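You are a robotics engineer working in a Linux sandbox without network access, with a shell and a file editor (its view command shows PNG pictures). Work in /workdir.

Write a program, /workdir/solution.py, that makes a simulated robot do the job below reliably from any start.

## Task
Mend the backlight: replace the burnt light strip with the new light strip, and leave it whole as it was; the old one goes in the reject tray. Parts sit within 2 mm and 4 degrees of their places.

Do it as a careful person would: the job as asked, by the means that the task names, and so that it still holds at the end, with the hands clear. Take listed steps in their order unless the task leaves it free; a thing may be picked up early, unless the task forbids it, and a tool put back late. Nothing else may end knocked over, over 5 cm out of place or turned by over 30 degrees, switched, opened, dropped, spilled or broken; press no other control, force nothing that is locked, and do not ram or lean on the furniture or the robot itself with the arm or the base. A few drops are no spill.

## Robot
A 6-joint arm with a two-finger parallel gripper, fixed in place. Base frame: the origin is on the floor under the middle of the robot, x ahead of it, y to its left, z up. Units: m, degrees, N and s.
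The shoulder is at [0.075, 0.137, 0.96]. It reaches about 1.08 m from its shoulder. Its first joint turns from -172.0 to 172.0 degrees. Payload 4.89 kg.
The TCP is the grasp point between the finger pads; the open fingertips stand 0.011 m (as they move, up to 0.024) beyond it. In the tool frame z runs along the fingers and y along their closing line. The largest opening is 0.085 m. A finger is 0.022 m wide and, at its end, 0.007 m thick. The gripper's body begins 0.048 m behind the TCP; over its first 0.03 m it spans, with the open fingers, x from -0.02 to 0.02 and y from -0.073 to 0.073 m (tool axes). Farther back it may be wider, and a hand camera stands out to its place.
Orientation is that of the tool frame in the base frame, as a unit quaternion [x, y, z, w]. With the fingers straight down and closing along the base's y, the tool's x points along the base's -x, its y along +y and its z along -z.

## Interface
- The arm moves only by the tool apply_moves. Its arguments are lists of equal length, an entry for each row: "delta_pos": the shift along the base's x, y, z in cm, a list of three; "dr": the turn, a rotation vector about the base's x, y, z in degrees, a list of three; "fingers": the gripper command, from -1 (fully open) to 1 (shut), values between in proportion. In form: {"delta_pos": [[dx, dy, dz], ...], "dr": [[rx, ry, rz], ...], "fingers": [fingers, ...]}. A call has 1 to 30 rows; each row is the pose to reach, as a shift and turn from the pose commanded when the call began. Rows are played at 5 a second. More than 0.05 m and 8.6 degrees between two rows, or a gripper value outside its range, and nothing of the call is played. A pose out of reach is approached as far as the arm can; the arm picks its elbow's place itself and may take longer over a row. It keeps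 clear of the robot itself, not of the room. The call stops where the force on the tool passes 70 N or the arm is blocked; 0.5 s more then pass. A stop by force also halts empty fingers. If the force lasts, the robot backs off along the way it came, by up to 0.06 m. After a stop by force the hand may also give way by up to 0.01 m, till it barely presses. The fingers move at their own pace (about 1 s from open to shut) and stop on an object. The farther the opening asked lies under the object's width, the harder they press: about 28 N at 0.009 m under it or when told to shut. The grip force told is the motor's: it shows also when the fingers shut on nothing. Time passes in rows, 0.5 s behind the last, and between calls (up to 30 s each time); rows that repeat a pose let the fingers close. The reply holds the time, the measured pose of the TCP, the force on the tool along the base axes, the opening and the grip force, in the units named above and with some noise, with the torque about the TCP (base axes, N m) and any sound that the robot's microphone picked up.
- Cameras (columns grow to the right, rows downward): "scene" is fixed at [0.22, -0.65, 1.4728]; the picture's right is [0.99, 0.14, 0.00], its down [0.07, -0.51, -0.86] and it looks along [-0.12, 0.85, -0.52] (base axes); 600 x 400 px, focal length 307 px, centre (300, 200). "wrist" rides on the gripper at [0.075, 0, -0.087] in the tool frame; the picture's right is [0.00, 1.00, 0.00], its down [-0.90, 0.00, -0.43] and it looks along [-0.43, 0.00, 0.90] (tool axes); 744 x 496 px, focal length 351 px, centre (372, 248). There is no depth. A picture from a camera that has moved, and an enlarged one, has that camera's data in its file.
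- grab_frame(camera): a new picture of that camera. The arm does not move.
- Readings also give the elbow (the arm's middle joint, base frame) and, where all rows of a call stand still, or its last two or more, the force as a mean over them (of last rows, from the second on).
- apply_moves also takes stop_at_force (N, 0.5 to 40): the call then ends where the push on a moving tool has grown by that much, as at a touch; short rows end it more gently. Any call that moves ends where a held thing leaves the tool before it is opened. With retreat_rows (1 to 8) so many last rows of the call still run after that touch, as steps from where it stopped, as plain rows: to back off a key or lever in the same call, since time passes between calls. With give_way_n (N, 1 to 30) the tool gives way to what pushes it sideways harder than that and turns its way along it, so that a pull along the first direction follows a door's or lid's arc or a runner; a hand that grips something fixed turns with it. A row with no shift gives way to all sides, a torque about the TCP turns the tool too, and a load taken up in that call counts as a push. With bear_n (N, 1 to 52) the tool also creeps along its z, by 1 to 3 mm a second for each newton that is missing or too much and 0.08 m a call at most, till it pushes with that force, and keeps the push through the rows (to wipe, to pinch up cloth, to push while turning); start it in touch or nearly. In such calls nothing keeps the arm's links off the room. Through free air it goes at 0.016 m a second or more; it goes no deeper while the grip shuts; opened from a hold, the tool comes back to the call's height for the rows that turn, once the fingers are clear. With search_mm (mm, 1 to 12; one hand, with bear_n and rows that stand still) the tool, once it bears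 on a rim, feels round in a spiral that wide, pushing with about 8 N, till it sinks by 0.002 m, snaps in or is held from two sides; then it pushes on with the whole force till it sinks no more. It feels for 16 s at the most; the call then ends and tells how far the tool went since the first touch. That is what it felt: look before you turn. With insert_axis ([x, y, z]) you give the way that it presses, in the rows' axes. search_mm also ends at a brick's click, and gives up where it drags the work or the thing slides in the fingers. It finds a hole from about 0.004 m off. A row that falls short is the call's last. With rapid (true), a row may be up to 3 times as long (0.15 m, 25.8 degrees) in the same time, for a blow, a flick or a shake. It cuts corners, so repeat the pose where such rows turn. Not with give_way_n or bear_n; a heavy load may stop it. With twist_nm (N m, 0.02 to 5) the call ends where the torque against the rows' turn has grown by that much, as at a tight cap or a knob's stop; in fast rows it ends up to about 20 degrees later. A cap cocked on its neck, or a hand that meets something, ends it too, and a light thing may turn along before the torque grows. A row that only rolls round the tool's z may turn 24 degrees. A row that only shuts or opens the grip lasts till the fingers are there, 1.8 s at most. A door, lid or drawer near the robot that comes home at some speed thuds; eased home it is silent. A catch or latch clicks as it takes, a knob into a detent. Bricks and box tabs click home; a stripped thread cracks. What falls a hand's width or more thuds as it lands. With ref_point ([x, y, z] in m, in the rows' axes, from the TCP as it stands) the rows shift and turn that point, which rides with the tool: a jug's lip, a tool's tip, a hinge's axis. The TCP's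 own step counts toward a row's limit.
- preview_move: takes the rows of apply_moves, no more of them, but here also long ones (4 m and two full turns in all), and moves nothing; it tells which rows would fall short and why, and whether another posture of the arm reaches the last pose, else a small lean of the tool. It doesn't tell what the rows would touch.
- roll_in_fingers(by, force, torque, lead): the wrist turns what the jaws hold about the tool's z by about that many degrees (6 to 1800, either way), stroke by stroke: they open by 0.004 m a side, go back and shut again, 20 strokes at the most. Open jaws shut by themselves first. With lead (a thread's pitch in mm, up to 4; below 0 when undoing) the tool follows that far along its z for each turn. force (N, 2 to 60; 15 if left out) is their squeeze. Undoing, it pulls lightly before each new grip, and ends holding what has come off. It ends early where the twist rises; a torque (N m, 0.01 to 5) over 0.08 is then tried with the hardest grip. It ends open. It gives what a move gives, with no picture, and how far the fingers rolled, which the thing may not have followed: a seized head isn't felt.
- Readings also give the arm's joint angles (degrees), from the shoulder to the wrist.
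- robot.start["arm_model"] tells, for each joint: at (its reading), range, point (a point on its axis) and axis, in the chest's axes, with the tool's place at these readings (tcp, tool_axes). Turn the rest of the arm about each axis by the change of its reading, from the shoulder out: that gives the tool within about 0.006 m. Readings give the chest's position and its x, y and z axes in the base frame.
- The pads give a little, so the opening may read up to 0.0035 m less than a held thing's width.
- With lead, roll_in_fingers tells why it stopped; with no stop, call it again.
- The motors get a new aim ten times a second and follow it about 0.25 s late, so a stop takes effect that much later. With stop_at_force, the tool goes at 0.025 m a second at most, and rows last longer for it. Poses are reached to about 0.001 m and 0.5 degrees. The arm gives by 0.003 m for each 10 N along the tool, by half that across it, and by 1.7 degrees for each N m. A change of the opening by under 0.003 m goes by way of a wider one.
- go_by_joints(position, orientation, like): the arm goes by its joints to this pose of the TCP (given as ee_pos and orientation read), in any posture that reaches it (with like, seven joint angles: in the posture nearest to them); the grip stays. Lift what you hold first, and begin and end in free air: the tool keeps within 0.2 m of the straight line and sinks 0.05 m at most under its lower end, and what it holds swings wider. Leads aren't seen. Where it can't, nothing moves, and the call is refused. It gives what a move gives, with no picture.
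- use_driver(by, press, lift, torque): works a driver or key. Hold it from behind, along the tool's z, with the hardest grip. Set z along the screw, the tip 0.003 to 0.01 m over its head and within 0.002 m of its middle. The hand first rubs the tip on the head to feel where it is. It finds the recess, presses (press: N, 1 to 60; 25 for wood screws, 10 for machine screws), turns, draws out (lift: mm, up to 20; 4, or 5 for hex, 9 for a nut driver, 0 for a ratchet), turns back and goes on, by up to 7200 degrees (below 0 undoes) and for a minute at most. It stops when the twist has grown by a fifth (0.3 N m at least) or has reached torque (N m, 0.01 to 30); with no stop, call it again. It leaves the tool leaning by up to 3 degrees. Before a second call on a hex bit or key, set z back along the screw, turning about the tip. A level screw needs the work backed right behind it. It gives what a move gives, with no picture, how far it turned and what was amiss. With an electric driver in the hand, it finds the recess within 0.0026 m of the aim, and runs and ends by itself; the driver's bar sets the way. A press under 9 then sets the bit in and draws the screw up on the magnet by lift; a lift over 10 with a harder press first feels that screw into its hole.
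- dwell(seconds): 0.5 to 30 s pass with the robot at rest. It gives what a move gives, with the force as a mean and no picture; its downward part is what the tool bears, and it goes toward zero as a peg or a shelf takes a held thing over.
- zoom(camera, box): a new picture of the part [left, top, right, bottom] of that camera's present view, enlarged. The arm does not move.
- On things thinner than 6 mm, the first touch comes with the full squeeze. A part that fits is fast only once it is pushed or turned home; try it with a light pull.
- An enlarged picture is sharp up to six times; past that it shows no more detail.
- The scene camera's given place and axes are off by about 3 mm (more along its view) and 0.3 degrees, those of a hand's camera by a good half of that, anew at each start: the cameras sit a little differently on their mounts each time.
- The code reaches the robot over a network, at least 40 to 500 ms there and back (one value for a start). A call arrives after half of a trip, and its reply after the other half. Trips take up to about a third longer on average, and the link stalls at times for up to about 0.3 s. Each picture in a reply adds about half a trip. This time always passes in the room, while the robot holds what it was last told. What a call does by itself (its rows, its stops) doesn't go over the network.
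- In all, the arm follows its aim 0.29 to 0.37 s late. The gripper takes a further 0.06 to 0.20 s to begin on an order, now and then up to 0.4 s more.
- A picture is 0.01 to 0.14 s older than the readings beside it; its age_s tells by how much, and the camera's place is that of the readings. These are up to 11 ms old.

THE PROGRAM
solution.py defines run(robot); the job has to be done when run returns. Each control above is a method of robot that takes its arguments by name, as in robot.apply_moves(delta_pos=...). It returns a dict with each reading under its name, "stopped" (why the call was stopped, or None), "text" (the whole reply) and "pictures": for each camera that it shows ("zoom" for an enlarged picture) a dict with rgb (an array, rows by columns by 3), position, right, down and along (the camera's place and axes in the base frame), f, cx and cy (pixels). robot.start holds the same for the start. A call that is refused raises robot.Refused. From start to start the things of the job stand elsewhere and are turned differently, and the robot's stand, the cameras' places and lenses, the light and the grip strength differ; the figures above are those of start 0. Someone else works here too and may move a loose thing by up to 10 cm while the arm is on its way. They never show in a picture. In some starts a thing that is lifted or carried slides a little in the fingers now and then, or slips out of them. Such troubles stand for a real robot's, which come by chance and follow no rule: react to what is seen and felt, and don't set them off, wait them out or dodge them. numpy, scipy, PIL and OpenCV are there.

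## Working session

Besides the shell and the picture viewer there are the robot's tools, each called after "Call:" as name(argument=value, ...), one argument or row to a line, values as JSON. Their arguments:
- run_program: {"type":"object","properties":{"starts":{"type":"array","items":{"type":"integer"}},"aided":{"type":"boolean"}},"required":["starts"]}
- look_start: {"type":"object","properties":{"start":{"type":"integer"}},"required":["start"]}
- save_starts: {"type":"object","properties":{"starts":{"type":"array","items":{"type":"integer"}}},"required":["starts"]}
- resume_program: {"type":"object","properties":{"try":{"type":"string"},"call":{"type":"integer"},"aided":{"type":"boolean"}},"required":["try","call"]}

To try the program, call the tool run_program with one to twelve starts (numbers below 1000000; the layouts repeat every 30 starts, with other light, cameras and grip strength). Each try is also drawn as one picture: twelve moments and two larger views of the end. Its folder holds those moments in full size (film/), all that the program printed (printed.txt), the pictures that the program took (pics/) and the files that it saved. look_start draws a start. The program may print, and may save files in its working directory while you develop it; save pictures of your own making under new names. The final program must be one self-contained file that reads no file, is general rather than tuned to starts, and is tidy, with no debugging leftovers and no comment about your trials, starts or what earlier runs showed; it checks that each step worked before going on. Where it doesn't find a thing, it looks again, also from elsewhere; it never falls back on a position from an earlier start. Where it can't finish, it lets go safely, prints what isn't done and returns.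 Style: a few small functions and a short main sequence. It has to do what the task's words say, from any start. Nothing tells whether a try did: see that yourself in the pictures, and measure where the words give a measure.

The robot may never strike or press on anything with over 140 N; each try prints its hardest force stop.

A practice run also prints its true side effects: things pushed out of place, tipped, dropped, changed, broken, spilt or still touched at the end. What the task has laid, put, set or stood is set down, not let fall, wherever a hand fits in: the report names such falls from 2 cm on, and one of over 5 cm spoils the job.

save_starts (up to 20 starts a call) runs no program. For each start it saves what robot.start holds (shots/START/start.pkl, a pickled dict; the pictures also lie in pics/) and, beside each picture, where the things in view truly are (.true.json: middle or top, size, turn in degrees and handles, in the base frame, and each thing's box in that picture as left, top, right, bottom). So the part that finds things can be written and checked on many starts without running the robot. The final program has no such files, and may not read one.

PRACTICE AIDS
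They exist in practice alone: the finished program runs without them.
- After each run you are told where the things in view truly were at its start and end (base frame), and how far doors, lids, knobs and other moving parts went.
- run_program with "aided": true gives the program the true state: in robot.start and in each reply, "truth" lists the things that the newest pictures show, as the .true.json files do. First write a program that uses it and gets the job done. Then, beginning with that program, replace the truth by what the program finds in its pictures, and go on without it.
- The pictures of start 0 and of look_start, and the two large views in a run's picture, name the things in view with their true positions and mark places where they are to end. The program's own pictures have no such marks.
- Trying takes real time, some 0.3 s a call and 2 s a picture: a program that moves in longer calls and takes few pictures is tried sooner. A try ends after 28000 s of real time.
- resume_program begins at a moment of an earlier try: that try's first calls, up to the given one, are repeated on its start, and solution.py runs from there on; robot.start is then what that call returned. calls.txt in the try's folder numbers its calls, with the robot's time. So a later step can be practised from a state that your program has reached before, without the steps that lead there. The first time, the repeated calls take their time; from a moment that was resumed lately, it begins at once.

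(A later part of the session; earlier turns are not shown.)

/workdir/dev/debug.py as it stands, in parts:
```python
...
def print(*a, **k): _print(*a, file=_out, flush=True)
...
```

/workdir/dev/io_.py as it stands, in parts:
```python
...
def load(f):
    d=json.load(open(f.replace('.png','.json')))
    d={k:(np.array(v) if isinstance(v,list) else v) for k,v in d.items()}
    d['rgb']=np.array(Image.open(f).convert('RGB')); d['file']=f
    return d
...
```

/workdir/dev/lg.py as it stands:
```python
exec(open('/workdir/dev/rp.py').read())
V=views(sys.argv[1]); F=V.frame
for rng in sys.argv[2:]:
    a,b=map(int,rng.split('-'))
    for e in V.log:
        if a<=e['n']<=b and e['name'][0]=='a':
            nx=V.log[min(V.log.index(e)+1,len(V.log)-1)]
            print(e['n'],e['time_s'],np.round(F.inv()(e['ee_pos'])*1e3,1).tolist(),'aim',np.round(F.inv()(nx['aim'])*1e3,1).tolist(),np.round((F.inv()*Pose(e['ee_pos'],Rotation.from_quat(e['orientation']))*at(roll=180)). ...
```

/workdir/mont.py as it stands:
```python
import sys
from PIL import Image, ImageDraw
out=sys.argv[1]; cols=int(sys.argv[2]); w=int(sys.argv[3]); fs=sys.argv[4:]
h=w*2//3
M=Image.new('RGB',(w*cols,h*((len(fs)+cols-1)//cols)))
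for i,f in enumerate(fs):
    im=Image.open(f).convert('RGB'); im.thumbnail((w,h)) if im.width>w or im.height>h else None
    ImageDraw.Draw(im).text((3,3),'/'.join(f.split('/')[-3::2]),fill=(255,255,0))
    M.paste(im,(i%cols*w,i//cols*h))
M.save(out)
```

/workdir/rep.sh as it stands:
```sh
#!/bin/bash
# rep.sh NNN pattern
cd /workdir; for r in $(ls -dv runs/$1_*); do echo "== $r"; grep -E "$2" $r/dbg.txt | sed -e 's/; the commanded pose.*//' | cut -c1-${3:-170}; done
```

Call:
run_program(
  starts=[116,117,118,119,120,121,122,123,124,125,126,127],
)

```text
start 116: the program ran to its end; ended at 492 s after 263 calls; force stops 0; side effects: none; picture: runs/029_start116/film.png
truly, at the start (base frame, m): light strip middle [0.513, 0.371, 0.779], turned -45.0 degrees; new light strip middle [0.375, 0.594, 0.757], turned 45.0 degrees; light strip middle [0.597, 0.456, 0.779], turned -45.0 degrees; support pin middle [0.454, 0.43, 0.783], turned -45.0 degrees; support pin middle [0.571, 0.313, 0.783], turned -45.0 degrees; support pin middle [0.497, 0.472, 0.783], turned -45.0 degrees; support pin middle [0.613, 0.355, 0.783], turned -45.0 degrees; support pin middle [0.539, 0.515, 0.783], turned -45.0 degrees; support pin middle [0.656, 0.398, 0.783], turned -45.0 degrees; burnt light strip middle [0.555, 0.414, 0.779], turned -45.0 degrees; reject tray top [0.766, 0.233, 0.744], turned -44.0 degrees; backlight panel middle [0.555, 0.414, 0.769], turned -45.0 degrees; leaflet middle [0.696, 0.604, 0.883], turned -46.0 degrees
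truly, at the end (base frame, m): light strip middle [0.513, 0.371, 0.779], turned -45.0 degrees; new light strip middle [0.556, 0.414, 0.779], turned -45.0 degrees; light strip middle [0.598, 0.456, 0.779], turned -45.0 degrees; support pin middle [0.571, 0.313, 0.783], turned -45.0 degrees; support pin middle [0.614, 0.356, 0.783], turned -43.0 degrees; support pin middle [0.656, 0.398, 0.783], turned -45.0 degrees; burnt light strip middle [0.768, 0.235, 0.749], turned 46.0 degrees; reject tray top [0.766, 0.233, 0.744], turned -44.0 degrees; reject tray middle [0.766, 0.233, 0.753], turned -44.0 degrees; green plug middle [0.942, 0.192, 0.745], turned -45.0 degrees; green loom middle [0.859, 0.11, 0.743]; yellow plug middle [0.974, 0.161, 0.745], turned -45.0 degrees; yellow loom middle [0.891, 0.078, 0.743]; green plug middle [0.776, 0.027, 0.745], turned -45.0 degrees; red plug middle [1.005, 0.129, 0.745], turned -45.0 degrees; red loom middle [0.923, 0.046, 0.743]

start 117: the program ran to its end; ended at 473 s after 268 calls; force stops 0; side effects: none; picture: runs/029_start117/film.png
truly, at the start (base frame, m): light strip middle [0.477, 0.477, 0.779], turned -45.0 degrees; new light strip middle [0.339, 0.7, 0.757], turned 45.0 degrees; light strip middle [0.562, 0.562, 0.779], turned -45.0 degrees; support pin middle [0.419, 0.536, 0.783], turned -45.0 degrees; support pin middle [0.536, 0.419, 0.783], turned -45.0 degrees; support pin middle [0.461, 0.578, 0.783], turned -45.0 degrees; support pin middle [0.504, 0.621, 0.783], turned -45.0 degrees; burnt light strip middle [0.52, 0.52, 0.779], turned -45.0 degrees; reject tray top [0.749, 0.309, 0.744], turned -59.0 degrees; backlight panel middle [0.52, 0.52, 0.769], turned -45.0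 degrees
truly, at the end (base frame, m): light strip middle [0.477, 0.477, 0.779], turned -45.0 degrees; new light strip middle [0.52, 0.519, 0.779], turned -45.0 degrees; light strip middle [0.562, 0.562, 0.779], turned -45.0 degrees; support pin middle [0.578, 0.462, 0.782], turned -45.0 degrees; support pin middle [0.62, 0.504, 0.783], turned -45.0 degrees; burnt light strip middle [0.749, 0.31, 0.749], turned 31.0 degrees; reject tray top [0.749, 0.309, 0.744], turned -59.0 degrees; reject tray middle [0.749, 0.309, 0.753], turned -59.0 degrees; green loom middle [0.824, 0.216, 0.743]; green plug middle [0.906, 0.299, 0.745], turned -45.0 degrees; yellow loom middle [0.856, 0.184, 0.743]; yellow plug middle [0.938, 0.267, 0.745], turned -45.0 degrees; green plug middle [0.741, 0.133, 0.745], turned -45.0 degrees; red loom middle [0.887, 0.152, 0.743]; red plug middle [0.97, 0.235, 0.745], turned -45.0 degrees; yellow plug middle [0.773, 0.101, 0.745], turned -45.0 degrees

start 118: the program ran to its end; ended at 472 s after 263 calls; force stops 0; side effects: none; picture: runs/029_start118/film.png
truly, at the start (base frame, m): light strip middle [0.513, 0.513, 0.779], turned -45.0 degrees; new light strip middle [0.375, 0.735, 0.757], turned 45.0 degrees; light strip middle [0.598, 0.598, 0.779], turned -45.0 degrees; support pin middle [0.454, 0.571, 0.783], turned -45.0 degrees; support pin middle [0.571, 0.454, 0.783], turned -45.0 degrees; support pin middle [0.497, 0.613, 0.783], turned -45.0 degrees; support pin middle [0.613, 0.497, 0.783], turned -45.0 degrees; support pin middle [0.539, 0.656, 0.783], turned -45.0 degrees; support pin middle [0.656, 0.539, 0.783], turned -45.0 degrees; burnt light strip middle [0.555, 0.555, 0.779],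 turned -45.0 degrees; reject tray top [0.779, 0.342, 0.744], turned -36.0 degrees
truly, at the end (base frame, m): light strip middle [0.513, 0.513, 0.779], turned -45.0 degrees; new light strip middle [0.555, 0.555, 0.779], turned -45.0 degrees; light strip middle [0.597, 0.597, 0.779], turned -45.0 degrees; support pin middle [0.571, 0.454, 0.783], turned -45.0 degrees; support pin middle [0.613, 0.497, 0.782], turned -44.0 degrees; support pin middle [0.656, 0.539, 0.783], turned -45.0 degrees; burnt light strip middle [0.78, 0.346, 0.749], turned 53.0 degrees; reject tray top [0.779, 0.342, 0.744], turned -36.0 degrees; reject tray middle [0.779, 0.342, 0.753], turned -36.0 degrees; green loom middle [0.859, 0.251, 0.743]; green plug middle [0.942, 0.334, 0.745], turned -45.0 degrees; yellow loom middle [0.891, 0.219, 0.743]; yellow plug middle [0.974, 0.302, 0.745], turned -45.0 degrees; green plug middle [0.776, 0.168, 0.745], turned -45.0 degrees; red loom middle [0.923, 0.187, 0.743]; red plug middle [1.006, 0.27, 0.745], turned -45.0 degrees

start 119: the program ran to its end; ended at 475 s after 269 calls; force stops 0; side effects: none; picture: runs/029_start119/film.png
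truly, at the start (base frame, m): light strip middle [0.583, 0.513, 0.779], turned -45.0 degrees; new light strip middle [0.445, 0.735, 0.757], turned 45.0 degrees; light strip middle [0.668, 0.598, 0.779], turned -45.0 degrees; support pin middle [0.525, 0.571, 0.783], turned -45.0 degrees; support pin middle [0.642, 0.454, 0.783], turned -45.0 degrees; support pin middle [0.567, 0.614, 0.783], turned -45.0 degrees; support pin middle [0.684, 0.497, 0.783], turned -45.0 degrees; support pin middle [0.61, 0.656, 0.783], turned -45.0 degrees; burnt light strip middle [0.626, 0.555, 0.779], turned -45.0 degrees; reject tray top [0.834, 0.335, 0.744], turned -53.0 degrees; backlight panel middle [0.626, 0.555, 0.769], turned -45.0 degrees
truly, at the end (base frame, m): light strip middle [0.583, 0.513, 0.779], turned -45.0 degrees; new light strip middle [0.626, 0.555, 0.779], turned -45.0 degrees; light strip middle [0.668, 0.598, 0.779], turned -45.0 degrees; support pin middle [0.642, 0.454, 0.783], turned -45.0 degrees; support pin middle [0.684, 0.497, 0.782], turned -41.0 degrees; support pin middle [0.727, 0.539, 0.783], turned -45.0 degrees; burnt light strip middle [0.833, 0.337, 0.749], turned 37.0 degrees; reject tray top [0.834, 0.335, 0.744], turned -53.0 degrees; reject tray middle [0.834, 0.335, 0.753], turned -53.0 degrees; green loom middle [0.93, 0.251, 0.743]; green plug middle [1.013, 0.334, 0.745], turned -45.0 degrees; yellow loom middle [0.962, 0.219, 0.743]; green plug middle [0.847, 0.168, 0.745], turned -45.0 degrees; yellow plug middle [1.044, 0.302, 0.745], turned -45.0 degrees; yellow plug middle [0.879, 0.137, 0.745], turned -45.0 degrees; red loom middle [0.993, 0.188, 0.743]

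start 120: the program ran to its end; ended at 487 s after 272 calls; force stops 0; side effects: none; picture: runs/029_start120/film.png
truly, at the start (base frame, m): light strip middle [0.477, 0.548, 0.779], turned -45.0 degrees; new light strip middle [0.339, 0.771, 0.757], turned 45.0 degrees; light strip middle [0.562, 0.633, 0.779], turned -45.0 degrees; support pin middle [0.419, 0.606, 0.783], turned -45.0 degrees; support pin middle [0.536, 0.49, 0.783], turned -45.0 degrees; support pin middle [0.461, 0.649, 0.783], turned -45.0 degrees; support pin middle [0.504, 0.691, 0.783], turned -45.0 degrees; burnt light strip middle [0.52, 0.59, 0.779], turned -45.0 degrees; reject tray top [0.753, 0.399, 0.744], turned -44.0 degrees
truly, at the end (base frame, m): light strip middle [0.477, 0.548, 0.779], turned -45.0 degrees; new light strip middle [0.519, 0.591, 0.779], turned -45.0 degrees; light strip middle [0.562, 0.633, 0.779], turned -45.0 degrees; support pin middle [0.578, 0.532, 0.782], turned -45.0 degrees; support pin middle [0.62, 0.574, 0.783], turned -45.0 degrees; burnt light strip middle [0.754, 0.4, 0.749], turned 46.0 degrees; reject tray top [0.753, 0.399, 0.744], turned -44.0 degrees; reject tray middle [0.753, 0.399, 0.753], turned -44.0 degrees; green plug middle [0.907, 0.369, 0.745], turned -45.0 degrees; green loom middle [0.824, 0.286, 0.743]; yellow plug middle [0.938, 0.337, 0.745], turned -45.0 degrees; yellow loom middle [0.856, 0.255, 0.743]; red plug middle [0.97, 0.305, 0.745], turned -45.0 degrees; red loom middle [0.887, 0.223, 0.743]; backlight panel middle [0.52, 0.59, 0.769], turned -45.0 degrees; leaflet middle [0.678, 0.757, 0.883], turned -45.0 degrees

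start 121: the program ran to its end; ended at 488 s after 264 calls; force stops 0; side effects: none; picture: runs/029_start121/film.png
truly, at the start (base frame, m): light strip middle [0.513, 0.513, 0.779], turned -45.0 degrees; new light strip middle [0.375, 0.735, 0.757], turned 45.0 degrees; light strip middle [0.597, 0.598, 0.779], turned -45.0 degrees; burnt light strip middle [0.555, 0.555, 0.779], turned -45.0 degrees; reject tray top [0.784, 0.35, 0.744], turned -42.0 degrees; green plug middle [0.776, 0.168, 0.745], turned -45.0 degrees; yellow plug middle [0.808, 0.137, 0.745], turned -45.0 degrees; red plug middle [0.84, 0.105, 0.745], turned -45.0 degrees
truly, at the end (base frame, m): light strip middle [0.513, 0.513, 0.779], turned -45.0 degrees; new light strip middle [0.555, 0.555, 0.779], turned -45.0 degrees; light strip middle [0.597, 0.598, 0.779], turned -45.0 degrees; support pin middle [0.613, 0.497, 0.782], turned -37.0 degrees; support pin middle [0.656, 0.539, 0.783], turned -45.0 degrees; burnt light strip middle [0.783, 0.35, 0.749], turned 48.0 degrees; reject tray top [0.784, 0.35, 0.744], turned -42.0 degrees; reject tray middle [0.784, 0.35, 0.753], turned -42.0 degrees; green loom middle [0.859, 0.251, 0.743]; green plug middle [0.942, 0.334, 0.745], turned -45.0 degrees; yellow loom middle [0.891, 0.219, 0.743]; yellow plug middle [0.974, 0.302, 0.745], turned -45.0 degrees; green plug middle [0.776, 0.168, 0.745], turned -45.0 degrees; red loom middle [0.923, 0.188, 0.743]; red plug middle [1.005, 0.27, 0.745], turned -45.0 degrees; yellow plug middle [0.808, 0.137, 0.745], turned -45.0 degrees

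start 122: the program ran to its end; ended at 498 s after 294 calls; force stops 0; side effects: none; picture: runs/029_start122/film.png
truly, at the start (base frame, m): light strip middle [0.477, 0.477, 0.779], turned -45.0 degrees; new light strip middle [0.339, 0.7, 0.757], turned 45.0 degrees; light strip middle [0.562, 0.562, 0.779], turned -45.0 degrees; burnt light strip middle [0.52, 0.52, 0.779], turned -45.0 degrees; reject tray top [0.734, 0.323, 0.744], turned -42.0 degrees; green plug middle [0.741, 0.133, 0.745], turned -45.0 degrees; yellow plug middle [0.773, 0.101, 0.745], turned -45.0 degrees; red plug middle [0.805, 0.069, 0.745], turned -45.0 degrees
truly, at the end (base frame, m): light strip middle [0.477, 0.477, 0.779], turned -45.0 degrees; new light strip middle [0.52, 0.52, 0.779], turned -45.0 degrees; light strip middle [0.562, 0.562, 0.779], turned -45.0 degrees; support pin middle [0.536, 0.419, 0.783], turned -45.0 degrees; support pin middle [0.578, 0.461, 0.782], turned -45.0 degrees; support pin middle [0.621, 0.504, 0.783], turned -45.0 degrees; burnt light strip middle [0.734, 0.323, 0.749], turned 48.0 degrees; reject tray top [0.734, 0.323, 0.744], turned -42.0 degrees; reject tray middle [0.734, 0.323, 0.753], turned -42.0 degrees; green loom middle [0.824, 0.215, 0.743]; green plug middle [0.907, 0.298, 0.745], turned -45.0 degrees; yellow loom middle [0.856, 0.184, 0.743]; yellow plug middle [0.938, 0.267, 0.745], turned -45.0 degrees; red loom middle [0.887, 0.152, 0.743]; red plug middle [0.97, 0.235, 0.745], turned -45.0 degrees; backlight panel middle [0.52, 0.52, 0.769], turned -45.0 degrees

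start 123: the program ran to its end; ended at 535 s after 278 calls; force stops 0; side effects: none; picture: runs/029_start123/film.png
truly, at the start (base frame, m): light strip middle [0.477, 0.336, 0.779], turned -45.0 degrees; new light strip middle [0.339, 0.559, 0.757], turned 45.0 degrees; light strip middle [0.562, 0.421, 0.779], turned -45.0 degrees; support pin middle [0.419, 0.394, 0.783], turned -45.0 degrees; support pin middle [0.536, 0.278, 0.783], turned -45.0 degrees; support pin middle [0.578, 0.32, 0.783], turned -45.0 degrees; support pin middle [0.62, 0.363, 0.783], turned -45.0 degrees; burnt light strip middle [0.52, 0.378, 0.779], turned -45.0 degrees; reject tray top [0.772, 0.184, 0.744], turned -58.0 degrees; reject tray middle [0.772, 0.184, 0.753], turned -58.0 degrees; green plug middle [0.741, -0.008, 0.745], turned -45.0 degrees; backlight panel middle [0.52, 0.378, 0.769], turned -45.0 degrees; yellow plug middle [0.773, -0.04, 0.745], turned -45.0 degrees; green loom middle [0.824, 0.074, 0.743]; yellow loom middle [0.856, 0.043, 0.743]; red plug middle [0.805, -0.072, 0.745], turned -45.0 degrees
truly, at the end (base frame, m): light strip middle [0.477, 0.336, 0.779], turned -45.0 degrees; new light strip middle [0.519, 0.378, 0.779], turned -45.0 degrees; light strip middle [0.562, 0.42, 0.779], turned -45.0 degrees; support pin middle [0.578, 0.32, 0.782], turned -45.0 degrees; support pin middle [0.62, 0.362, 0.783], turned -45.0 degrees; burnt light strip middle [0.771, 0.185, 0.749], turned 32.0 degrees; reject tray top [0.773, 0.183, 0.744], turned -58.0 degrees; reject tray middle [0.773, 0.183, 0.753], turned -58.0 degrees; green plug middle [0.906, 0.157, 0.745], turned -45.0 degrees; green loom middle [0.824, 0.074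, 0.743]; yellow plug middle [0.938, 0.125, 0.745], turned -45.0 degrees; yellow loom middle [0.856, 0.043, 0.743]; red plug middle [0.97, 0.094, 0.745], turned -45.0 degrees; red loom middle [0.887, 0.011, 0.743]; green plug middle [0.741, -0.008, 0.745], turned -45.0 degrees; yellow plug middle [0.773, -0.04, 0.745], turned -45.0 degrees

start 124: the program ran to its end; ended at 476 s after 270 calls; force stops 0; side effects: none; picture: runs/029_start124/film.png
truly, at the start (base frame, m): light strip middle [0.442, 0.442, 0.779], turned -45.0 degrees; new light strip middle [0.304, 0.665, 0.757], turned 45.0 degrees; light strip middle [0.527, 0.527, 0.779], turned -45.0 degrees; support pin middle [0.384, 0.5, 0.783], turned -45.0 degrees; support pin middle [0.5, 0.384, 0.783], turned -45.0 degrees; support pin middle [0.426, 0.543, 0.783], turned -45.0 degrees; support pin middle [0.543, 0.426, 0.783], turned -45.0 degrees; support pin middle [0.468, 0.585, 0.783], turned -45.0 degrees; support pin middle [0.585, 0.468, 0.783], turned -45.0 degrees; burnt light strip middle [0.484, 0.484, 0.779], turned -45.0 degrees; reject tray top [0.754, 0.313, 0.744], turned -59.0 degrees; backlight panel middle [0.484, 0.484, 0.769], turned -45.0 degrees; green plug middle [0.706, 0.098, 0.745], turned -45.0 degrees; reject tray middle [0.754, 0.313, 0.753], turned -59.0 degrees
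truly, at the end (base frame, m): light strip middle [0.442, 0.442, 0.779], turned -45.0 degrees; new light strip middle [0.485, 0.484, 0.779], turned -45.0 degrees; light strip middle [0.527, 0.527, 0.779], turned -45.0 degrees; support pin middle [0.543, 0.426, 0.782], turned -45.0 degrees; support pin middle [0.585, 0.469, 0.783], turned -45.0 degrees; burnt light strip middle [0.751, 0.314, 0.749], turned 31.0 degrees; reject tray top [0.754, 0.313, 0.744], turned -59.0 degrees; reject tray middle [0.754, 0.313, 0.753], turned -59.0 degrees; green plug middle [0.871, 0.263, 0.745], turned -45.0 degrees; green loom middle [0.789, 0.18, 0.743]; yellow plug middle [0.903, 0.231, 0.745], turned -45.0 degrees; yellow loom middle [0.82, 0.148, 0.743]; red plug middle [0.935, 0.199, 0.745], turned -45.0 degrees; red loom middle [0.852, 0.117, 0.743]; backlight panel middle [0.484, 0.484, 0.769], turned -45.0 degrees; leaflet middle [0.63, 0.665, 0.883], turned -46.0 degrees

start 125: the program ran to its end; ended at 483 s after 273 calls; force stops 0; side effects: none; picture: runs/029_start125/film.png
truly, at the start (base frame, m): light strip middle [0.477, 0.407, 0.779], turned -45.0 degrees; new light strip middle [0.339, 0.629, 0.757], turned 45.0 degrees; light strip middle [0.562, 0.492, 0.779], turned -45.0 degrees; burnt light strip middle [0.52, 0.449, 0.779], turned -45.0 degrees; reject tray top [0.74, 0.244, 0.744], turned -42.0 degrees; yellow plug middle [0.773, 0.031, 0.745], turned -45.0 degrees; green plug middle [0.741, 0.062, 0.745], turned -45.0 degrees; red plug middle [0.805, -0.001, 0.745], turned -45.0 degrees
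truly, at the end (base frame, m): light strip middle [0.477, 0.406, 0.779], turned -45.0 degrees; new light strip middle [0.519, 0.449, 0.779], turned -45.0 degrees; light strip middle [0.562, 0.491, 0.779], turned -45.0 degrees; support pin middle [0.536, 0.348, 0.783], turned -45.0 degrees; support pin middle [0.578, 0.391, 0.782], turned -44.0 degrees; support pin middle [0.62, 0.433, 0.783], turned -45.0 degrees; burnt light strip middle [0.741, 0.246, 0.749], turned 48.0 degrees; reject tray top [0.74, 0.244, 0.744], turned -42.0 degrees; reject tray middle [0.74, 0.244, 0.753], turned -42.0 degrees; green loom middle [0.824, 0.145, 0.743]; green plug middle [0.906, 0.228, 0.745], turned -45.0 degrees; yellow loom middle [0.856, 0.113, 0.743]; yellow plug middle [0.938, 0.196, 0.745], turned -45.0 degrees; red loom middle [0.887, 0.081, 0.743]; red plug middle [0.97, 0.164, 0.745], turned -45.0 degrees; backlight panel middle [0.519, 0.449, 0.769], turned -45.0 degrees

start 126: the program ran to its end; ended at 507 s after 269 calls; force stops 0; side effects: none; picture: runs/029_start126/film.png
truly, at the start (base frame, m): light strip middle [0.548, 0.477, 0.779], turned -45.0 degrees; new light strip middle [0.41, 0.7, 0.757], turned 45.0 degrees; light strip middle [0.633, 0.562, 0.779], turned -45.0 degrees; support pin middle [0.49, 0.536, 0.783], turned -45.0 degrees; support pin middle [0.606, 0.419, 0.783], turned -45.0 degrees; support pin middle [0.532, 0.578, 0.783], turned -45.0 degrees; support pin middle [0.649, 0.461, 0.783], turned -45.0 degrees; support pin middle [0.691, 0.504, 0.783], turned -45.0 degrees; burnt light strip middle [0.59, 0.52, 0.779], turned -45.0 degrees; reject tray top [0.835, 0.353, 0.744], turned -44.0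 degrees; backlight panel middle [0.59, 0.52, 0.769], turned -45.0 degrees; green plug middle [0.812, 0.133, 0.745], turned -45.0 degrees; reject tray middle [0.835, 0.353, 0.753], turned -44.0 degrees; yellow plug middle [0.844, 0.101, 0.745], turned -45.0 degrees
truly, at the end (base frame, m): light strip middle [0.548, 0.477, 0.779], turned -45.0 degrees; new light strip middle [0.591, 0.52, 0.779], turned -45.0 degrees; light strip middle [0.633, 0.562, 0.779], turned -45.0 degrees; support pin middle [0.649, 0.462, 0.782], turned -46.0 degrees; support pin middle [0.691, 0.504, 0.783], turned -45.0 degrees; burnt light strip middle [0.834, 0.357, 0.749], turned 47.0 degrees; reject tray top [0.835, 0.353, 0.744], turned -44.0 degrees; reject tray middle [0.835, 0.353, 0.753], turned -44.0 degrees; green plug middle [0.977, 0.298, 0.745], turned -45.0 degrees; green loom middle [0.895, 0.215, 0.743]; yellow plug middle [1.009, 0.267, 0.745], turned -45.0 degrees; yellow loom middle [0.926, 0.184, 0.743]; red plug middle [1.041, 0.235, 0.745], turned -45.0 degrees; red loom middle [0.958, 0.152, 0.743]; leaflet middle [0.756, 0.687, 0.883], turned -46.0 degrees; backlight panel middle [0.591, 0.52, 0.769], turned -45.0 degrees

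start 127: the program ran to its end; ended at 546 s after 289 calls; force stops 0; side effects: none; picture: runs/029_start127/film.png
truly, at the start (base frame, m): light strip middle [0.442, 0.371, 0.779], turned -45.0 degrees; new light strip middle [0.304, 0.594, 0.757], turned 45.0 degrees; light strip middle [0.527, 0.456, 0.779], turned -45.0 degrees; burnt light strip middle [0.484, 0.414, 0.779], turned -45.0 degrees; reject tray top [0.753, 0.284, 0.744], turned -46.0 degrees; green plug middle [0.706, 0.027, 0.745], turned -45.0 degrees; yellow plug middle [0.738, -0.005, 0.745], turned -45.0 degrees; red plug middle [0.769, -0.037, 0.745], turned -45.0 degrees; green loom middle [0.789, 0.11, 0.743]; yellow loom middle [0.82, 0.078, 0.743]; red loom middle [0.852, 0.046, 0.743]; reject tray middle [0.753, 0.284, 0.753], turned -46.0 degrees; red plug middle [0.935, 0.129, 0.745], turned -45.0 degrees
truly, at the end (base frame, m): light strip middle [0.442, 0.371, 0.779], turned -45.0 degrees; new light strip middle [0.484, 0.414, 0.779], turned -45.0 degrees; light strip middle [0.527, 0.456, 0.779], turned -45.0 degrees; support pin middle [0.543, 0.355, 0.782], turned -46.0 degrees; support pin middle [0.585, 0.398, 0.783], turned -45.0 degrees; burnt light strip middle [0.753, 0.286, 0.749], turned 44.0 degrees; reject tray top [0.753, 0.284, 0.744], turned -46.0 degrees; reject tray middle [0.753, 0.284, 0.753], turned -46.0 degrees; green plug middle [0.871, 0.192, 0.745], turned -45.0 degrees; yellow plug middle [0.903, 0.161, 0.745], turned -45.0 degrees; green loom middle [0.789, 0.11, 0.743]; yellow loom middle [0.82, 0.078, 0.743]; red plug middle [0.935, 0.129, 0.745], turned -45.0 degrees; leaflet middle [0.649, 0.579, 0.883], turned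 -45.0 degrees; red loom middle [0.852, 0.046, 0.743]; green plug middle [0.706, 0.027, 0.745], turned -45.0 degrees
```

```bash
cd /workdir && ./rep.sh 029 "Looking|Stopped|mended|TROUBLE|held_|left the" 200 | cut -c1-170
```

```text
== runs/029_start116
#110-110 held_strip was (0.7,-0.0,17.9) is (0.6,0.0,19.8) (0.1,0.5,0.5) TRUE []
#155-156 held_pin was (0.3,-0.0,28.2) is (0.3,-0.0,27.9) (0.0,0.2,0.0) TRUE []
#203-204 held_pin was (0.9,-0.0,27.3) is (0.9,-0.0,27.4) (0.0,0.2,0.0) TRUE []
The backlight is mended.
== runs/029_start117
#110-110 held_strip was (-0.2,0.0,17.9) is (-0.3,-0.0,17.8) (-0.0,0.1,-0.4) TRUE []
#156-157 held_pin was (0.4,0.0,27.2) is (0.4,0.0,27.1) (0.0,0.4,0.0) TRUE []
#202-203 held_pin was (0.8,-0.0,26.6) is (0.8,0.0,26.2) (0.0,0.8,0.0) TRUE []
The backlight is mended.
== runs/029_start118
#110-110 held_strip was (-0.0,0.0,18.6) is (-0.5,0.0,19.1) (0.0,0.4,0.4) TRUE []
#156-157 held_pin was (-0.5,0.0,26.7) is (-0.5,0.0,27.0) (0.0,-0.4,0.0) TRUE []
#202-203 held_pin was (-0.1,0.0,28.0) is (-0.1,0.0,27.8) (0.0,0.3,0.0) TRUE []
The backlight is mended.
== runs/029_start119
#110-110 held_strip was (0.1,0.0,17.9) is (0.0,0.0,17.9) (0.1,0.2,0.3) TRUE []
#155-156 held_pin was (0.9,-0.0,26.4) is (0.9,0.0,26.4) (0.0,0.5,0.0) TRUE []
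#202-203 held_pin was (-0.2,-0.0,27.2) is (-0.2,-0.0,27.1) (0.0,1.1,0.0) TRUE []
The backlight is mended.
== runs/029_start120
#110-110 held_strip was (0.6,0.0,18.4) is (0.5,-0.0,18.6) (-0.0,0.2,-0.0) TRUE []
#156-157 held_pin was (-0.4,-0.0,27.9) is (-0.4,0.0,27.6) (0.0,-0.0,0.0) TRUE []
#202-203 held_pin was (-0.3,0.0,28.2) is (-0.3,0.0,27.8) (0.0,0.7,0.0) TRUE []
The backlight is mended.
== runs/029_start121
#112-112 held_strip was (-0.8,0.0,17.9) is (-1.0,0.0,18.2) (-0.1,0.1,0.0) TRUE []
#158-159 held_pin was (-0.5,-0.0,26.9) is (-0.5,-0.0,26.3) (0.0,0.6,0.0) TRUE []
#204-205 held_pin was (0.7,0.0,26.7) is (0.7,0.0,26.2) (0.0,0.3,0.0) TRUE []
The backlight is mended.
== runs/029_start122
#111-111 held_strip was (-0.1,0.0,19.1) is (-0.4,-0.0,19.3) (-0.1,0.2,-0.1) TRUE []
#157-158 held_pin was (-0.2,-0.0,27.7) is (-0.2,0.0,27.8) (0.0,0.5,0.0) TRUE []
#183-184 held_pin was (-0.1,0.0,27.9) is (-0.1,-0.0,27.9) (0.0,2.8,0.0) TRUE []
#232-233 held_pin was (0.6,-0.0,27.0) is (0.6,-0.0,26.8) (0.0,1.6,0.0) TRUE []
The backlight is mended.
== runs/029_start123
#112-112 held_strip was (0.0,-0.0,18.3) is (-0.0,-0.0,18.4) (-0.1,-0.1,-0.4) TRUE []
#158-159 held_pin was (-0.9,-0.0,26.2) is (-0.9,0.0,26.3) (0.0,0.3,0.0) TRUE []
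#214-215 held_pin was (-0.4,0.0,27.6) is (-0.4,0.0,27.3) (0.0,0.6,0.0) TRUE []
The backlight is mended.
== runs/029_start124
#112-112 held_strip was (0.1,-0.0,18.0) is (-0.1,-0.1,18.2) (-0.2,0.0,-1.2) TRUE []
#158-159 held_pin was (-0.3,-0.0,26.6) is (-0.3,0.0,26.3) (0.0,0.6,0.0) TRUE []
#206-207 held_pin was (0.0,-0.0,28.1) is (0.0,-0.0,28.1) (0.0,0.7,0.0) TRUE []
The backlight is mended.
== runs/029_start125
#116-116 held_strip was (-1.2,-0.0,17.1) is (-1.3,0.1,17.3) (0.1,0.2,1.0) TRUE []
#161-162 held_pin was (-0.4,0.0,27.6) is (-0.4,0.0,27.4) (0.0,-0.1,0.0) TRUE []
#209-210 held_pin was (-0.0,0.0,26.8) is (-0.0,0.0,26.6) (0.0,-0.6,0.0) TRUE []
The backlight is mended.
== runs/029_start126
#112-112 held_strip was (-0.0,0.0,17.4) is (0.1,-0.1,17.2) (-0.0,0.2,-1.7) TRUE []
#157-158 held_pin was (0.4,-0.0,28.3) is (0.4,0.0,28.1) (0.0,0.7,0.0) TRUE []
#203-204 held_pin was (0.2,-0.0,27.4) is (0.2,0.0,27.3) (0.0,0.3,0.0) TRUE []
The backlight is mended.
== runs/029_start127
#130-130 held_strip was (-0.0,0.0,17.7) is (-0.2,-0.0,17.8) (0.1,-0.0,-0.1) TRUE []
#175-176 held_pin was (0.2,-0.0,27.0) is (0.2,0.0,27.0) (0.0,-0.3,0.0) TRUE []
#223-224 held_pin was (0.6,0.0,26.9) is (0.6,0.0,26.5) (0.0,0.3,0.0) TRUE []
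The backlight is mended.
```

```bash
cd /workdir && sed -n '/held_pin/,$p' runs/029_start122/dbg.txt | head -24 | cut -c1-150; python3 dev/lg.py 029_start122 146-192; echo; head -22 runs/029_start127/dbg.txt | cut -c1-150; python3 dev/lg.py 029_start127 33-82
```

```text
#157-158 held_pin was (-0.2,-0.0,27.7) is (-0.2,0.0,27.8) (0.0,0.5,0.0) TRUE []
  #161 269s (83.6,-0.1,34.6) F (0.0,-0.5,-0.4) w 0.009   the force on 
  #162 272s (83.0,0.0,27.7) F (-0.5,0.0,0.7) w 0.009 snap  the force on 
#129-165 fasten  
#165-168 follow_panel (0.4,-0.2,0.0)h-0.1t0.0 
#168-173 measure_pin (82.6,-0.1,0.2)h-0.1t3.1(3.0,0.4) 
  #179 304s (82.7,-0.3,40.8) F (0.8,0.9,0.3) w 0.009 pop 
#183-184 held_pin was (-0.1,0.0,27.9) is (-0.1,-0.0,27.9) (0.0,2.8,0.0) TRUE []
  #189 318s (81.3,0.1,33.6) F (-0.5,0.0,-0.2) w 0.009   the force on 
  #190 322s (81.3,-0.3,27.6) F (-0.5,0.2,-0.1) w 0.009 snap  the force on 
#168-193 fasten  
#193-196 follow_panel (0.1,-0.1,0.0)h-0.1t0.0 
#196-201 measure_pin (82.6,-0.0,0.6)h-0.1t1.0 
#196-201 fasten True 
#201-204 follow_panel (0.2,0.0,0.0)h-0.0t0.0 
#204-209 measure_pin  
#212-216 measure_strip (-135.9,70.1,12.6)h44.6t0.5 
#216-221 measure_pin (-195.5,12.6,14.4)h44.6t0.1 
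#232-233 held_pin was (0.6,-0.0,27.0) is (0.6,-0.0,26.8) (0.0,1.6,0.0) TRUE []
  #238 400s (-83.7,-0.2,35.3) F (-0.3,-0.5,0.3) w 0.0087   the force on 
  #239 404s (-83.5,-0.5,27.2) F (-0.3,0.3,0.4) w 0.0087 snap  the force on 
#204-242 fasten  
#242-245 follow_panel (0.2,-0.1,0.0)h-0.0t0.0 
#245-250 measure_pin (-82.8,-0.2,-0.3)h-0.0t0.4 
147 242.4 [-76.8, 129.5, 71.3] aim [-76.9, 128.0, 71.1] [44.6, 0.0, 0.0] [1.1, 0.6, -1.1] 0.0204  
148 243.7 [-77.9, 129.4, 71.1] aim [-78.3, 128.7, 71.1] [44.6, 0.0, 0.0] [0.2, 0.1, 0.6] 0.0204  
149 245.7 [-77.9, 129.4, 71.1] aim [-78.3, 128.7, 71.1] [44.6, 0.0, 0.0] [-0.6, -0.5, 0.1] 0.0204  
150 247.4 [-78.7, 129.3, 47.5] aim [-78.3, 128.7, 47.1] [44.6, 0.0, 0.0] [0.3, -0.1, 0.9] 0.0204  
151 250.0 [-77.9, 128.5, 41.6] aim [-78.3, 128.7, 41.1] [44.6, 0.0, 0.0] [0.4, 0.4, 0.2] 0.0204  
152 252.3 [-77.9, 128.5, 41.6] aim [-78.3, 128.7, 41.1] [44.6, 0.0, 0.0] [0.0, 0.4, -1.3] 0.009  
153 256.1 [-79.1, 128.7, 55.9] aim [-78.3, 128.7, 55.1] [44.6, 0.0, 0.0] [0.4, -0.5, 0.3] 0.009  
154 257.0 [-78.1, 128.3, 62.1] aim [-78.3, 128.7, 62.0] [44.6, 0.0, 0.0] [-1.0, -0.1, -1.1] 0.009  
155 261.0 [83.0, -1.6, 62.2] aim [82.4, -0.0, 62.0] [-0.1, 0.0, 0.0] [0.5, -0.4, 0.6] 0.009  
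157 263.1 [83.7, 0.2, 44.9] aim [82.8, -0.1, 44.7] [-0.1, 0.0, 0.0] [1.5, 0.4, 0.1] 0.009  
159 264.5 [82.8, 0.2, 42.1] aim [82.6, -0.1, 42.3] [-0.1, -0.5, -0.0] [-0.2, 0.0, 0.4] 0.009  
160 266.6 [83.0, -0.1, 38.8] aim [82.8, -0.1, 38.5] [-0.1, -0.5, -0.0] [0.4, 1.0, 0.1] 0.009  
161 268.6 [83.6, -0.1, 34.6] aim [82.7, -0.1, 34.6] [-0.1, -0.5, -0.0] [0.0, -0.5, -0.4] 0.009  in row 7: the force on
162 272.0 [83.0, 0.0, 27.7] aim [82.6, -0.1, 27.7] [-0.1, -0.6, 0.0] [-0.5, 0.0, 0.7] 0.009 snap in row 14: the force o
163 274.4 [83.0, 0.0, 27.7] aim [82.6, -0.1, 27.7] [-0.1, -0.6, 0.0] [-1.0, -0.6, -0.2] 0.0194  
164 276.1 [83.2, 0.3, 40.1] aim [82.6, -0.1, 39.7] [-0.1, -0.6, 0.0] [0.1, -0.2, -0.6] 0.0194  
165 277.9 [81.9, 0.2, 78.6] aim [82.6, -0.1, 77.1] [-0.1, -0.6, 0.0] [-0.4, -0.8, 0.0] 0.0194  
166 279.8 [82.6, -0.4, 133.6] aim [82.6, -0.1, 133.0] [-0.1, -0.6, -0.2] [0.6, 0.7, 0.8] 0.085  
167 283.4 [0.4, -20.9, 133.7] aim [-0.1, -20.0, 133.0] [89.9, 0.2, -0.2] [0.8, 0.1, 0.4] 0.085  
169 286.7 [7.8, -0.7, 77.2] aim [7.9, -0.2, 77.1] [0.0, 0.0, 0.1] [0.1, 0.3, -0.1] 0.0307  
170 288.1 [6.7, -0.8, 55.5] aim [7.9, -0.2, 56.0] [0.0, 0.0, 0.1] [0.2, -0.8, -0.2] 0.0307  
172 290.0 [81.9, -0.8, 55.5] aim [82.9, -0.3, 56.0] [0.0, 0.0, 0.1] [-0.3, -0.1, -0.1] 0.0307  
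174 291.6 [81.8, -1.1, 57.7] aim [82.6, -0.1, 57.4] [0.0, 0.0, 0.1] [0.0, -0.8, 0.7] 0.0197  
175 293.5 [81.7, -1.0, 57.6] aim [82.6, -0.1, 57.4] [0.0, 0.0, 0.1] [0.3, -0.9, -0.1] 0.0197  
176 295.3 [82.6, 0.5, 34.1] aim [82.6, -0.1, 33.4] [0.0, 0.0, 0.1] [-0.6, -0.2, 0.5] 0.0197  
177 297.9 [82.7, 0.2, 28.0] aim [82.6, -0.1, 27.4] [0.0, 0.0, 0.1] [-0.5, -0.6, -0.2] 0.0197  
178 300.2 [82.7, 0.2, 28.1] aim [82.6, -0.1, 27.4] [0.0, 0.0, 0.1] [0.4, 0.4, 0.5] 0.0095  
179 304.0 [82.7, -0.3, 40.8] aim [82.6, -0.1, 41.4] [0.0, 0.0, 0.1] [0.8, 0.9, 0.3] 0.009 pop 
180 305.1 [82.5, -0.1, 61.7] aim [82.6, -0.1, 62.0] [0.0, 0.0, 0.1] [-0.8, -0.6, 0.4] 0.009  
181 306.5 [82.5, -0.1, 61.5] aim [82.9, -0.3, 62.0] [0.0, 0.0, 0.1] [0.2, -0.4, 0.5] 0.009  
183 308.6 [81.8, 0.3, 45.0] aim [82.3, -0.0, 44.9] [0.0, 0.0, 0.1] [-0.3, -0.1, -0.6] 0.009  
185 310.1 [81.3, 0.1, 42.2] aim [81.0, -0.0, 42.3] [0.0, -2.9, 0.1] [-0.6, -0.5, 0.0] 0.009  
186 312.3 [81.5, 0.2, 38.1] aim [81.2, 0.1, 38.2] [0.0, -2.9, 0.1] [0.3, 1.2, 0.0] 0.009  
187 313.6 [81.4, 0.1, 42.1] aim [81.0, -0.0, 42.3] [0.0, -2.9, 0.1] [-0.5, -0.6, 0.2] 0.009  
188 315.8 [80.7, 0.1, 39.0] aim [80.9, 0.0, 38.6] [0.0, -2.9, 0.1] [0.6, 0.2, -0.5] 0.009  
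189 317.8 [81.3, 0.1, 33.6] aim [80.9, 0.0, 33.6] [0.0, -2.9, 0.1] [-0.5, 0.0, -0.2] 0.009  in row 7: the force on
190 321.5 [81.3, -0.3, 27.6] aim [80.9, 0.0, 27.6] [0.0, -3.0, 0.1] [-0.5, 0.2, -0.1] 0.009 snap in row 15: the force o
191 323.9 [81.3, -0.3, 27.6] aim [80.9, 0.0, 27.6] [0.0, -3.0, 0.1] [-0.5, -0.4, 0.0] 0.0196  
192 325.6 [81.3, 0.3, 38.9] aim [80.9, 0.0, 39.6] [0.0, -3.0, 0.1] [-0.5, 0.2, -0.6] 0.0196  

panel (484.3,413.7,776.2)h135.1t0.0 mount (75.1,0.1,-84.0) (89.99,0.02,-25.52)
#21-32 measure_panel (0.0,0.0,0.0)h0.0t0.0 
#32-35 follow_panel (0.1,0.1,0.0)h0.1t0.0 
#38-42 measure_strip (0.8,-0.5,-0.1)h-0.2t0.3 
#42-47 measure_pin (82.6,-0.2,0.1)h0.1t0.1 
  #53 100s (82.4,-0.1,38.5) F (0.6,0.0,-0.2) w 0.0087 pop 
#57-62 measure_pin (82.7,-0.1,4.2)h0.1t0.1 
#62-68 measure_pin (-82.6,0.2,-0.3)h0.1t0.9 
  #74 139s (-82.7,0.5,38.2) F (-0.4,-0.5,-0.6) w 0.009 pop 
#78-83 measure_pin (-82.3,0.3,3.4)h0.1t1.5 
  #95 180s (-135.4,71.5,31.3) F (-0.7,0.1,0.3) w 0.016   the force on 
#35-98 take_out_burnt_strip  
#98-101 follow_panel (0.3,0.2,0.0)h0.1t0.0 
#104-108 measure_strip (-135.5,70.4,12.2)h44.8t0.8 
#101-108 take_out_burnt_strip True 
#108-111 follow_panel (0.3,0.2,0.0)h0.1t0.0 
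#114-119 measure_strip (255.0,-0.2,-22.2)h90.0t0.0 
#130-130 held_strip was (-0.0,0.0,17.7) is (-0.2,-0.0,17.8) (0.1,-0.0,-0.1) TRUE []
  #131 247s (-0.3,0.1,20.0) F (0.2,0.3,0.0) w 0.0159   the force on 
#111-134 lay_in_new_strip  
#134-137 follow_panel (0.2,-0.3,0.0)h0.0t0.0 
#140-144 measure_strip (0.0,-0.0,-0.2)h0.1t0.0 
33 62.4 [39.6, 1.3, 132.3] aim [39.2, 1.1, 133.0] [-0.1, -0.1, 0.0] [0.5, 1.0, -1.0] 0.085  
34 66.0 [-0.1, -19.6, 133.5] aim [-0.0, -20.0, 133.0] [90.1, 0.0, -0.1] [0.4, -0.7, -0.2] 0.085  
36 68.0 [-1.7, -18.8, 213.3] aim [-0.0, -20.0, 213.0] [90.1, 0.1, -0.1] [-0.1, 0.0, 0.2] 0.085  
37 70.1 [0.9, 71.3, 213.3] aim [0.0, 70.1, 213.0] [90.1, 0.0, -0.1] [-0.9, 0.1, -0.1] 0.085  
39 74.8 [0.3, -27.9, 102.5] aim [1.0, -27.6, 103.2] [90.1, 0.0, -0.1] [1.2, 0.2, -0.3] 0.085  
41 79.0 [-26.4, 0.6, 103.1] aim [-26.6, -0.3, 103.2] [-0.1, 0.0, -0.3] [0.0, -0.5, 0.2] 0.085  
43 81.4 [7.6, 0.3, 84.8] aim [7.6, 0.1, 83.9] [-0.1, 0.0, -0.3] [0.1, 0.2, 1.1] 0.0301  
44 82.8 [7.9, 1.0, 58.5] aim [7.6, 0.1, 57.5] [-0.1, 0.0, -0.3] [0.4, -0.2, 0.6] 0.0301  
46 85.2 [82.9, -0.4, 57.0] aim [82.6, 0.2, 57.5] [-0.1, 0.0, -0.3] [0.1, 0.1, -1.1] 0.0301  
48 87.4 [82.8, -0.5, 57.1] aim [82.6, -0.2, 57.3] [-0.1, 0.0, -0.3] [-0.4, 0.2, -0.3] 0.02  
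49 89.5 [82.8, -0.5, 57.1] aim [82.6, -0.2, 57.3] [-0.1, 0.0, -0.3] [-1.2, -0.6, 0.4] 0.02  
50 91.5 [81.4, -0.3, 32.6] aim [82.6, -0.2, 33.3] [-0.1, 0.0, -0.3] [-0.4, -0.1, -0.2] 0.02  
51 94.2 [82.5, 0.2, 27.7] aim [82.6, -0.2, 27.3] [-0.1, 0.0, -0.3] [-0.1, 0.0, -0.8] 0.02  
52 96.7 [82.5, 0.1, 27.8] aim [82.6, -0.2, 27.3] [-0.1, 0.0, -0.3] [-0.6, 0.2, 1.1] 0.0087  
53 100.4 [82.4, -0.1, 38.5] aim [82.6, -0.2, 38.3] [-0.1, 0.0, -0.3] [0.6, 0.0, -0.2] 0.0087 pop 
54 103.5 [82.6, -0.1, 32.3] aim [82.6, -0.2, 30.3] [-0.1, -0.0, -0.1] [-1.0, -0.6, 5.3] 0.0087  
55 106.4 [82.6, -0.1, 32.3] aim [82.6, -0.2, 30.3] [-0.1, 0.0, -0.3] [0.0, -0.5, -0.6] 0.0197  
56 108.3 [82.4, -1.1, 42.4] aim [82.6, -0.2, 42.3] [-0.1, 0.0, -0.3] [-0.9, -0.2, -0.4] 0.0197  
57 110.2 [83.3, -0.1, 83.2] aim [82.6, -0.2, 83.9] [-0.1, 0.0, -0.3] [-0.3, 0.4, -0.7] 0.0197  
58 111.8 [7.8, -1.6, 84.7] aim [7.6, 0.1, 83.9] [-0.1, -0.1, -0.2] [0.6, -0.9, -0.3] 0.0303  
59 113.3 [9.1, -0.9, 59.3] aim [7.6, 0.1, 57.5] [-0.1, 0.0, -0.3] [-0.2, -0.1, 0.2] 0.0303  
61 115.7 [82.5, 0.4, 57.7] aim [82.6, 0.2, 57.5] [-0.1, 0.0, -0.3] [0.4, -0.4, 0.1] 0.0303  
63 117.3 [82.6, 0.6, 84.1] aim [82.6, 0.2, 83.9] [-0.1, 0.0, -0.3] [0.0, 0.0, 0.3] 0.0303  
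64 120.0 [-157.6, 1.1, 84.9] aim [-157.4, -0.1, 83.9] [-0.1, -0.1, -0.2] [0.3, -0.9, -0.3] 0.0303  
65 121.5 [-157.9, -0.4, 57.9] aim [-157.4, -0.1, 57.5] [-0.1, 0.0, -0.3] [0.0, -0.2, 0.3] 0.0303  
67 123.9 [-81.1, -0.5, 57.2] aim [-82.4, -0.0, 57.5] [-0.1, 0.0, -0.3] [0.2, -0.5, -0.8] 0.0303  
69 126.3 [-81.0, -0.5, 56.2] aim [-82.6, 0.2, 56.9] [-0.1, 0.0, -0.3] [0.4, -0.4, 0.2] 0.0197  
70 128.4 [-81.0, -0.5, 56.2] aim [-82.6, 0.2, 56.9] [-0.1, 0.0, -0.3] [0.2, -0.1, 0.7] 0.0197  
71 130.3 [-82.4, 0.0, 32.8] aim [-82.6, 0.2, 32.9] [-0.1, 0.0, -0.3] [0.0, 0.3, -0.3] 0.0197  
72 133.0 [-82.6, -0.0, 27.9] aim [-82.6, 0.2, 26.9] [-0.1, 0.0, -0.3] [0.3, 0.6, -0.5] 0.0197  
73 135.6 [-82.8, 0.7, 27.9] aim [-82.6, 0.2, 26.9] [-0.1, 0.0, -0.3] [0.8, 0.9, 0.1] 0.009  
74 139.2 [-82.7, 0.5, 38.2] aim [-82.6, 0.2, 37.9] [-0.1, 0.0, -0.3] [-0.4, -0.5, -0.6] 0.009 pop 
75 142.4 [-83.0, 0.4, 32.0] aim [-82.6, 0.2, 29.9] [-0.1, 0.1, -0.0] [-2.1, -3.1, 6.3] 0.009  
76 145.1 [-83.0, 0.5, 32.0] aim [-82.6, 0.2, 29.9] [-0.1, 0.0, -0.3] [-0.3, -0.6, 0.1] 0.0195  
77 147.0 [-82.2, -0.1, 41.7] aim [-82.6, 0.2, 41.9] [-0.1, -0.0, -0.1] [0.1, -0.6, 0.3] 0.0195  
78 148.9 [-82.1, 0.1, 83.2] aim [-82.6, 0.2, 83.9] [-0.1, -0.0, -0.1] [0.0, 0.2, 0.3] 0.0195  
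79 150.5 [-158.0, -0.0, 83.1] aim [-157.4, -0.1, 83.9] [-0.1, -0.0, -0.1] [0.5, -0.8, -0.1] 0.0305  
80 152.0 [-157.7, -0.6, 56.4] aim [-157.4, -0.1, 57.5] [-0.1, -0.0, -0.1] [-0.4, 0.2, -0.4] 0.0305  
82 154.4 [-82.7, -1.3, 56.8] aim [-82.4, -0.0, 57.5] [-0.1, -0.0, -0.1] [-0.2, -0.5, -0.6] 0.0305  
```

```bash
cd /workdir && ls runs/029_start127/pics | head -32 | grep png | tr '\n' ' '; python3 mont.py /tmp/a.png 4 400 $(ls runs/029_start127/pics/*.png | head -12); python3 - <<'E'
import json
L=json.load(open('/workdir/runs/029_start127/log.json'))['log']
for e in L[:24]: print(e['n'],e['name'],e['ee_pos'],e['joint angles'])
E
```

```text
000_scene.png 000_wrist.png 002_wrist.png 004_wrist.png 007_wrist.png 010_wrist.png 012_wrist.png 015_wrist.png 018_wrist.png 021_wrist.png 024_wrist.png 026_wrist.png 027_zoom.png 030_wrist.png 032_wrist.png 036_wrist.png 1 apply_moves [0.6441, -0.0147, 1.0904] [-16.5, 3.3, 0.0, 99.2, 116.9, 85.9, -16.0]
2 grab_frame [0.6441, -0.0147, 1.0904] [-16.5, 3.3, 0.0, 99.2, 116.9, 85.9, -16.0]
3 apply_moves [0.643, -0.0161, 1.0899] [-20.7, 5.5, 0.0, 94.7, 106.3, 76.3, -65.1]
4 grab_frame [0.643, -0.0161, 1.0899] [-20.7, 5.5, 0.0, 94.7, 106.3, 76.3, -65.1]
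5 apply_moves [0.644, -0.0165, 1.0907] [-11.5, 5.7, 0.0, 96.2, 114.5, 98.1, 32.8]
6 grab_frame [0.644, -0.0165, 1.0907] [-11.5, 5.7, 0.0, 96.2, 114.5, 98.1, 32.8]
7 apply_moves [0.6439, -0.0161, 1.09] [-20.8, 11.4, 0.0, 84.9, 91.0, 76.1, -111.2]
8 grab_frame [0.6439, -0.0161, 1.09] [-20.8, 11.4, 0.0, 84.9, 91.0, 76.1, -111.2]
9 apply_moves [0.5771, -0.2877, 1.0895] [-44.2, 4.4, 0.0, 98.0, 116.5, 85.2, -18.9]
10 grab_frame [0.5771, -0.2877, 1.0895] [-44.2, 4.4, 0.0, 98.0, 116.5, 85.2, -18.9]
11 apply_moves [0.5774, -0.2877, 1.0902] [-48.0, 6.9, 0.0, 93.1, 105.7, 76.2, -67.4]
12 grab_frame [0.5774, -0.2877, 1.0902] [-48.0, 6.9, 0.0, 93.1, 105.7, 76.2, -67.4]
13 apply_moves [0.5771, -0.2868, 1.0897] [-38.9, 6.5, 0.0, 95.5, 114.9, 97.7, 30.0]
14 grab_frame [0.5771, -0.2868, 1.0897] [-38.9, 6.5, 0.0, 95.5, 114.9, 97.7, 30.0]
15 apply_moves [0.5772, -0.2866, 1.0899] [-47.9, 12.7, 0.0, 83.2, 90.2, 76.3, -113.5]
16 grab_frame [0.5772, -0.2866, 1.0899] [-47.9, 12.7, 0.0, 83.2, 90.2, 76.3, -113.5]
17 apply_moves [0.5897, 0.2566, 1.0898] [11.2, 3.9, 0.0, 98.8, 117.5, 86.6, -13.5]
18 grab_frame [0.5897, 0.2566, 1.0898] [11.2, 3.9, 0.0, 98.8, 117.5, 86.6, -13.5]
19 apply_moves [0.5903, 0.2574, 1.0899] [7.0, 5.9, 0.0, 94.6, 107.6, 76.4, -62.3]
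20 grab_frame [0.5903, 0.2574, 1.0899] [7.0, 5.9, 0.0, 94.6, 107.6, 76.4, -62.3]
21 zoom [0.5903, 0.2574, 1.0899] [7.0, 5.9, 0.0, 94.6, 107.6, 76.4, -62.3]
22 apply_moves [0.4613, 0.4661, 0.9] [46.3, 26.7, 0.0, 97.5, 123.9, 115.0, 1.1]
23 grab_frame [0.4613, 0.4661, 0.9] [46.3, 26.7, 0.0, 97.5, 123.9, 115.0, 1.1]
24 apply_moves [0.4279, 0.4707, 0.872] [38.9, 23.5, 0.0, 103.5, 126.8, 89.7, -96.3]
```

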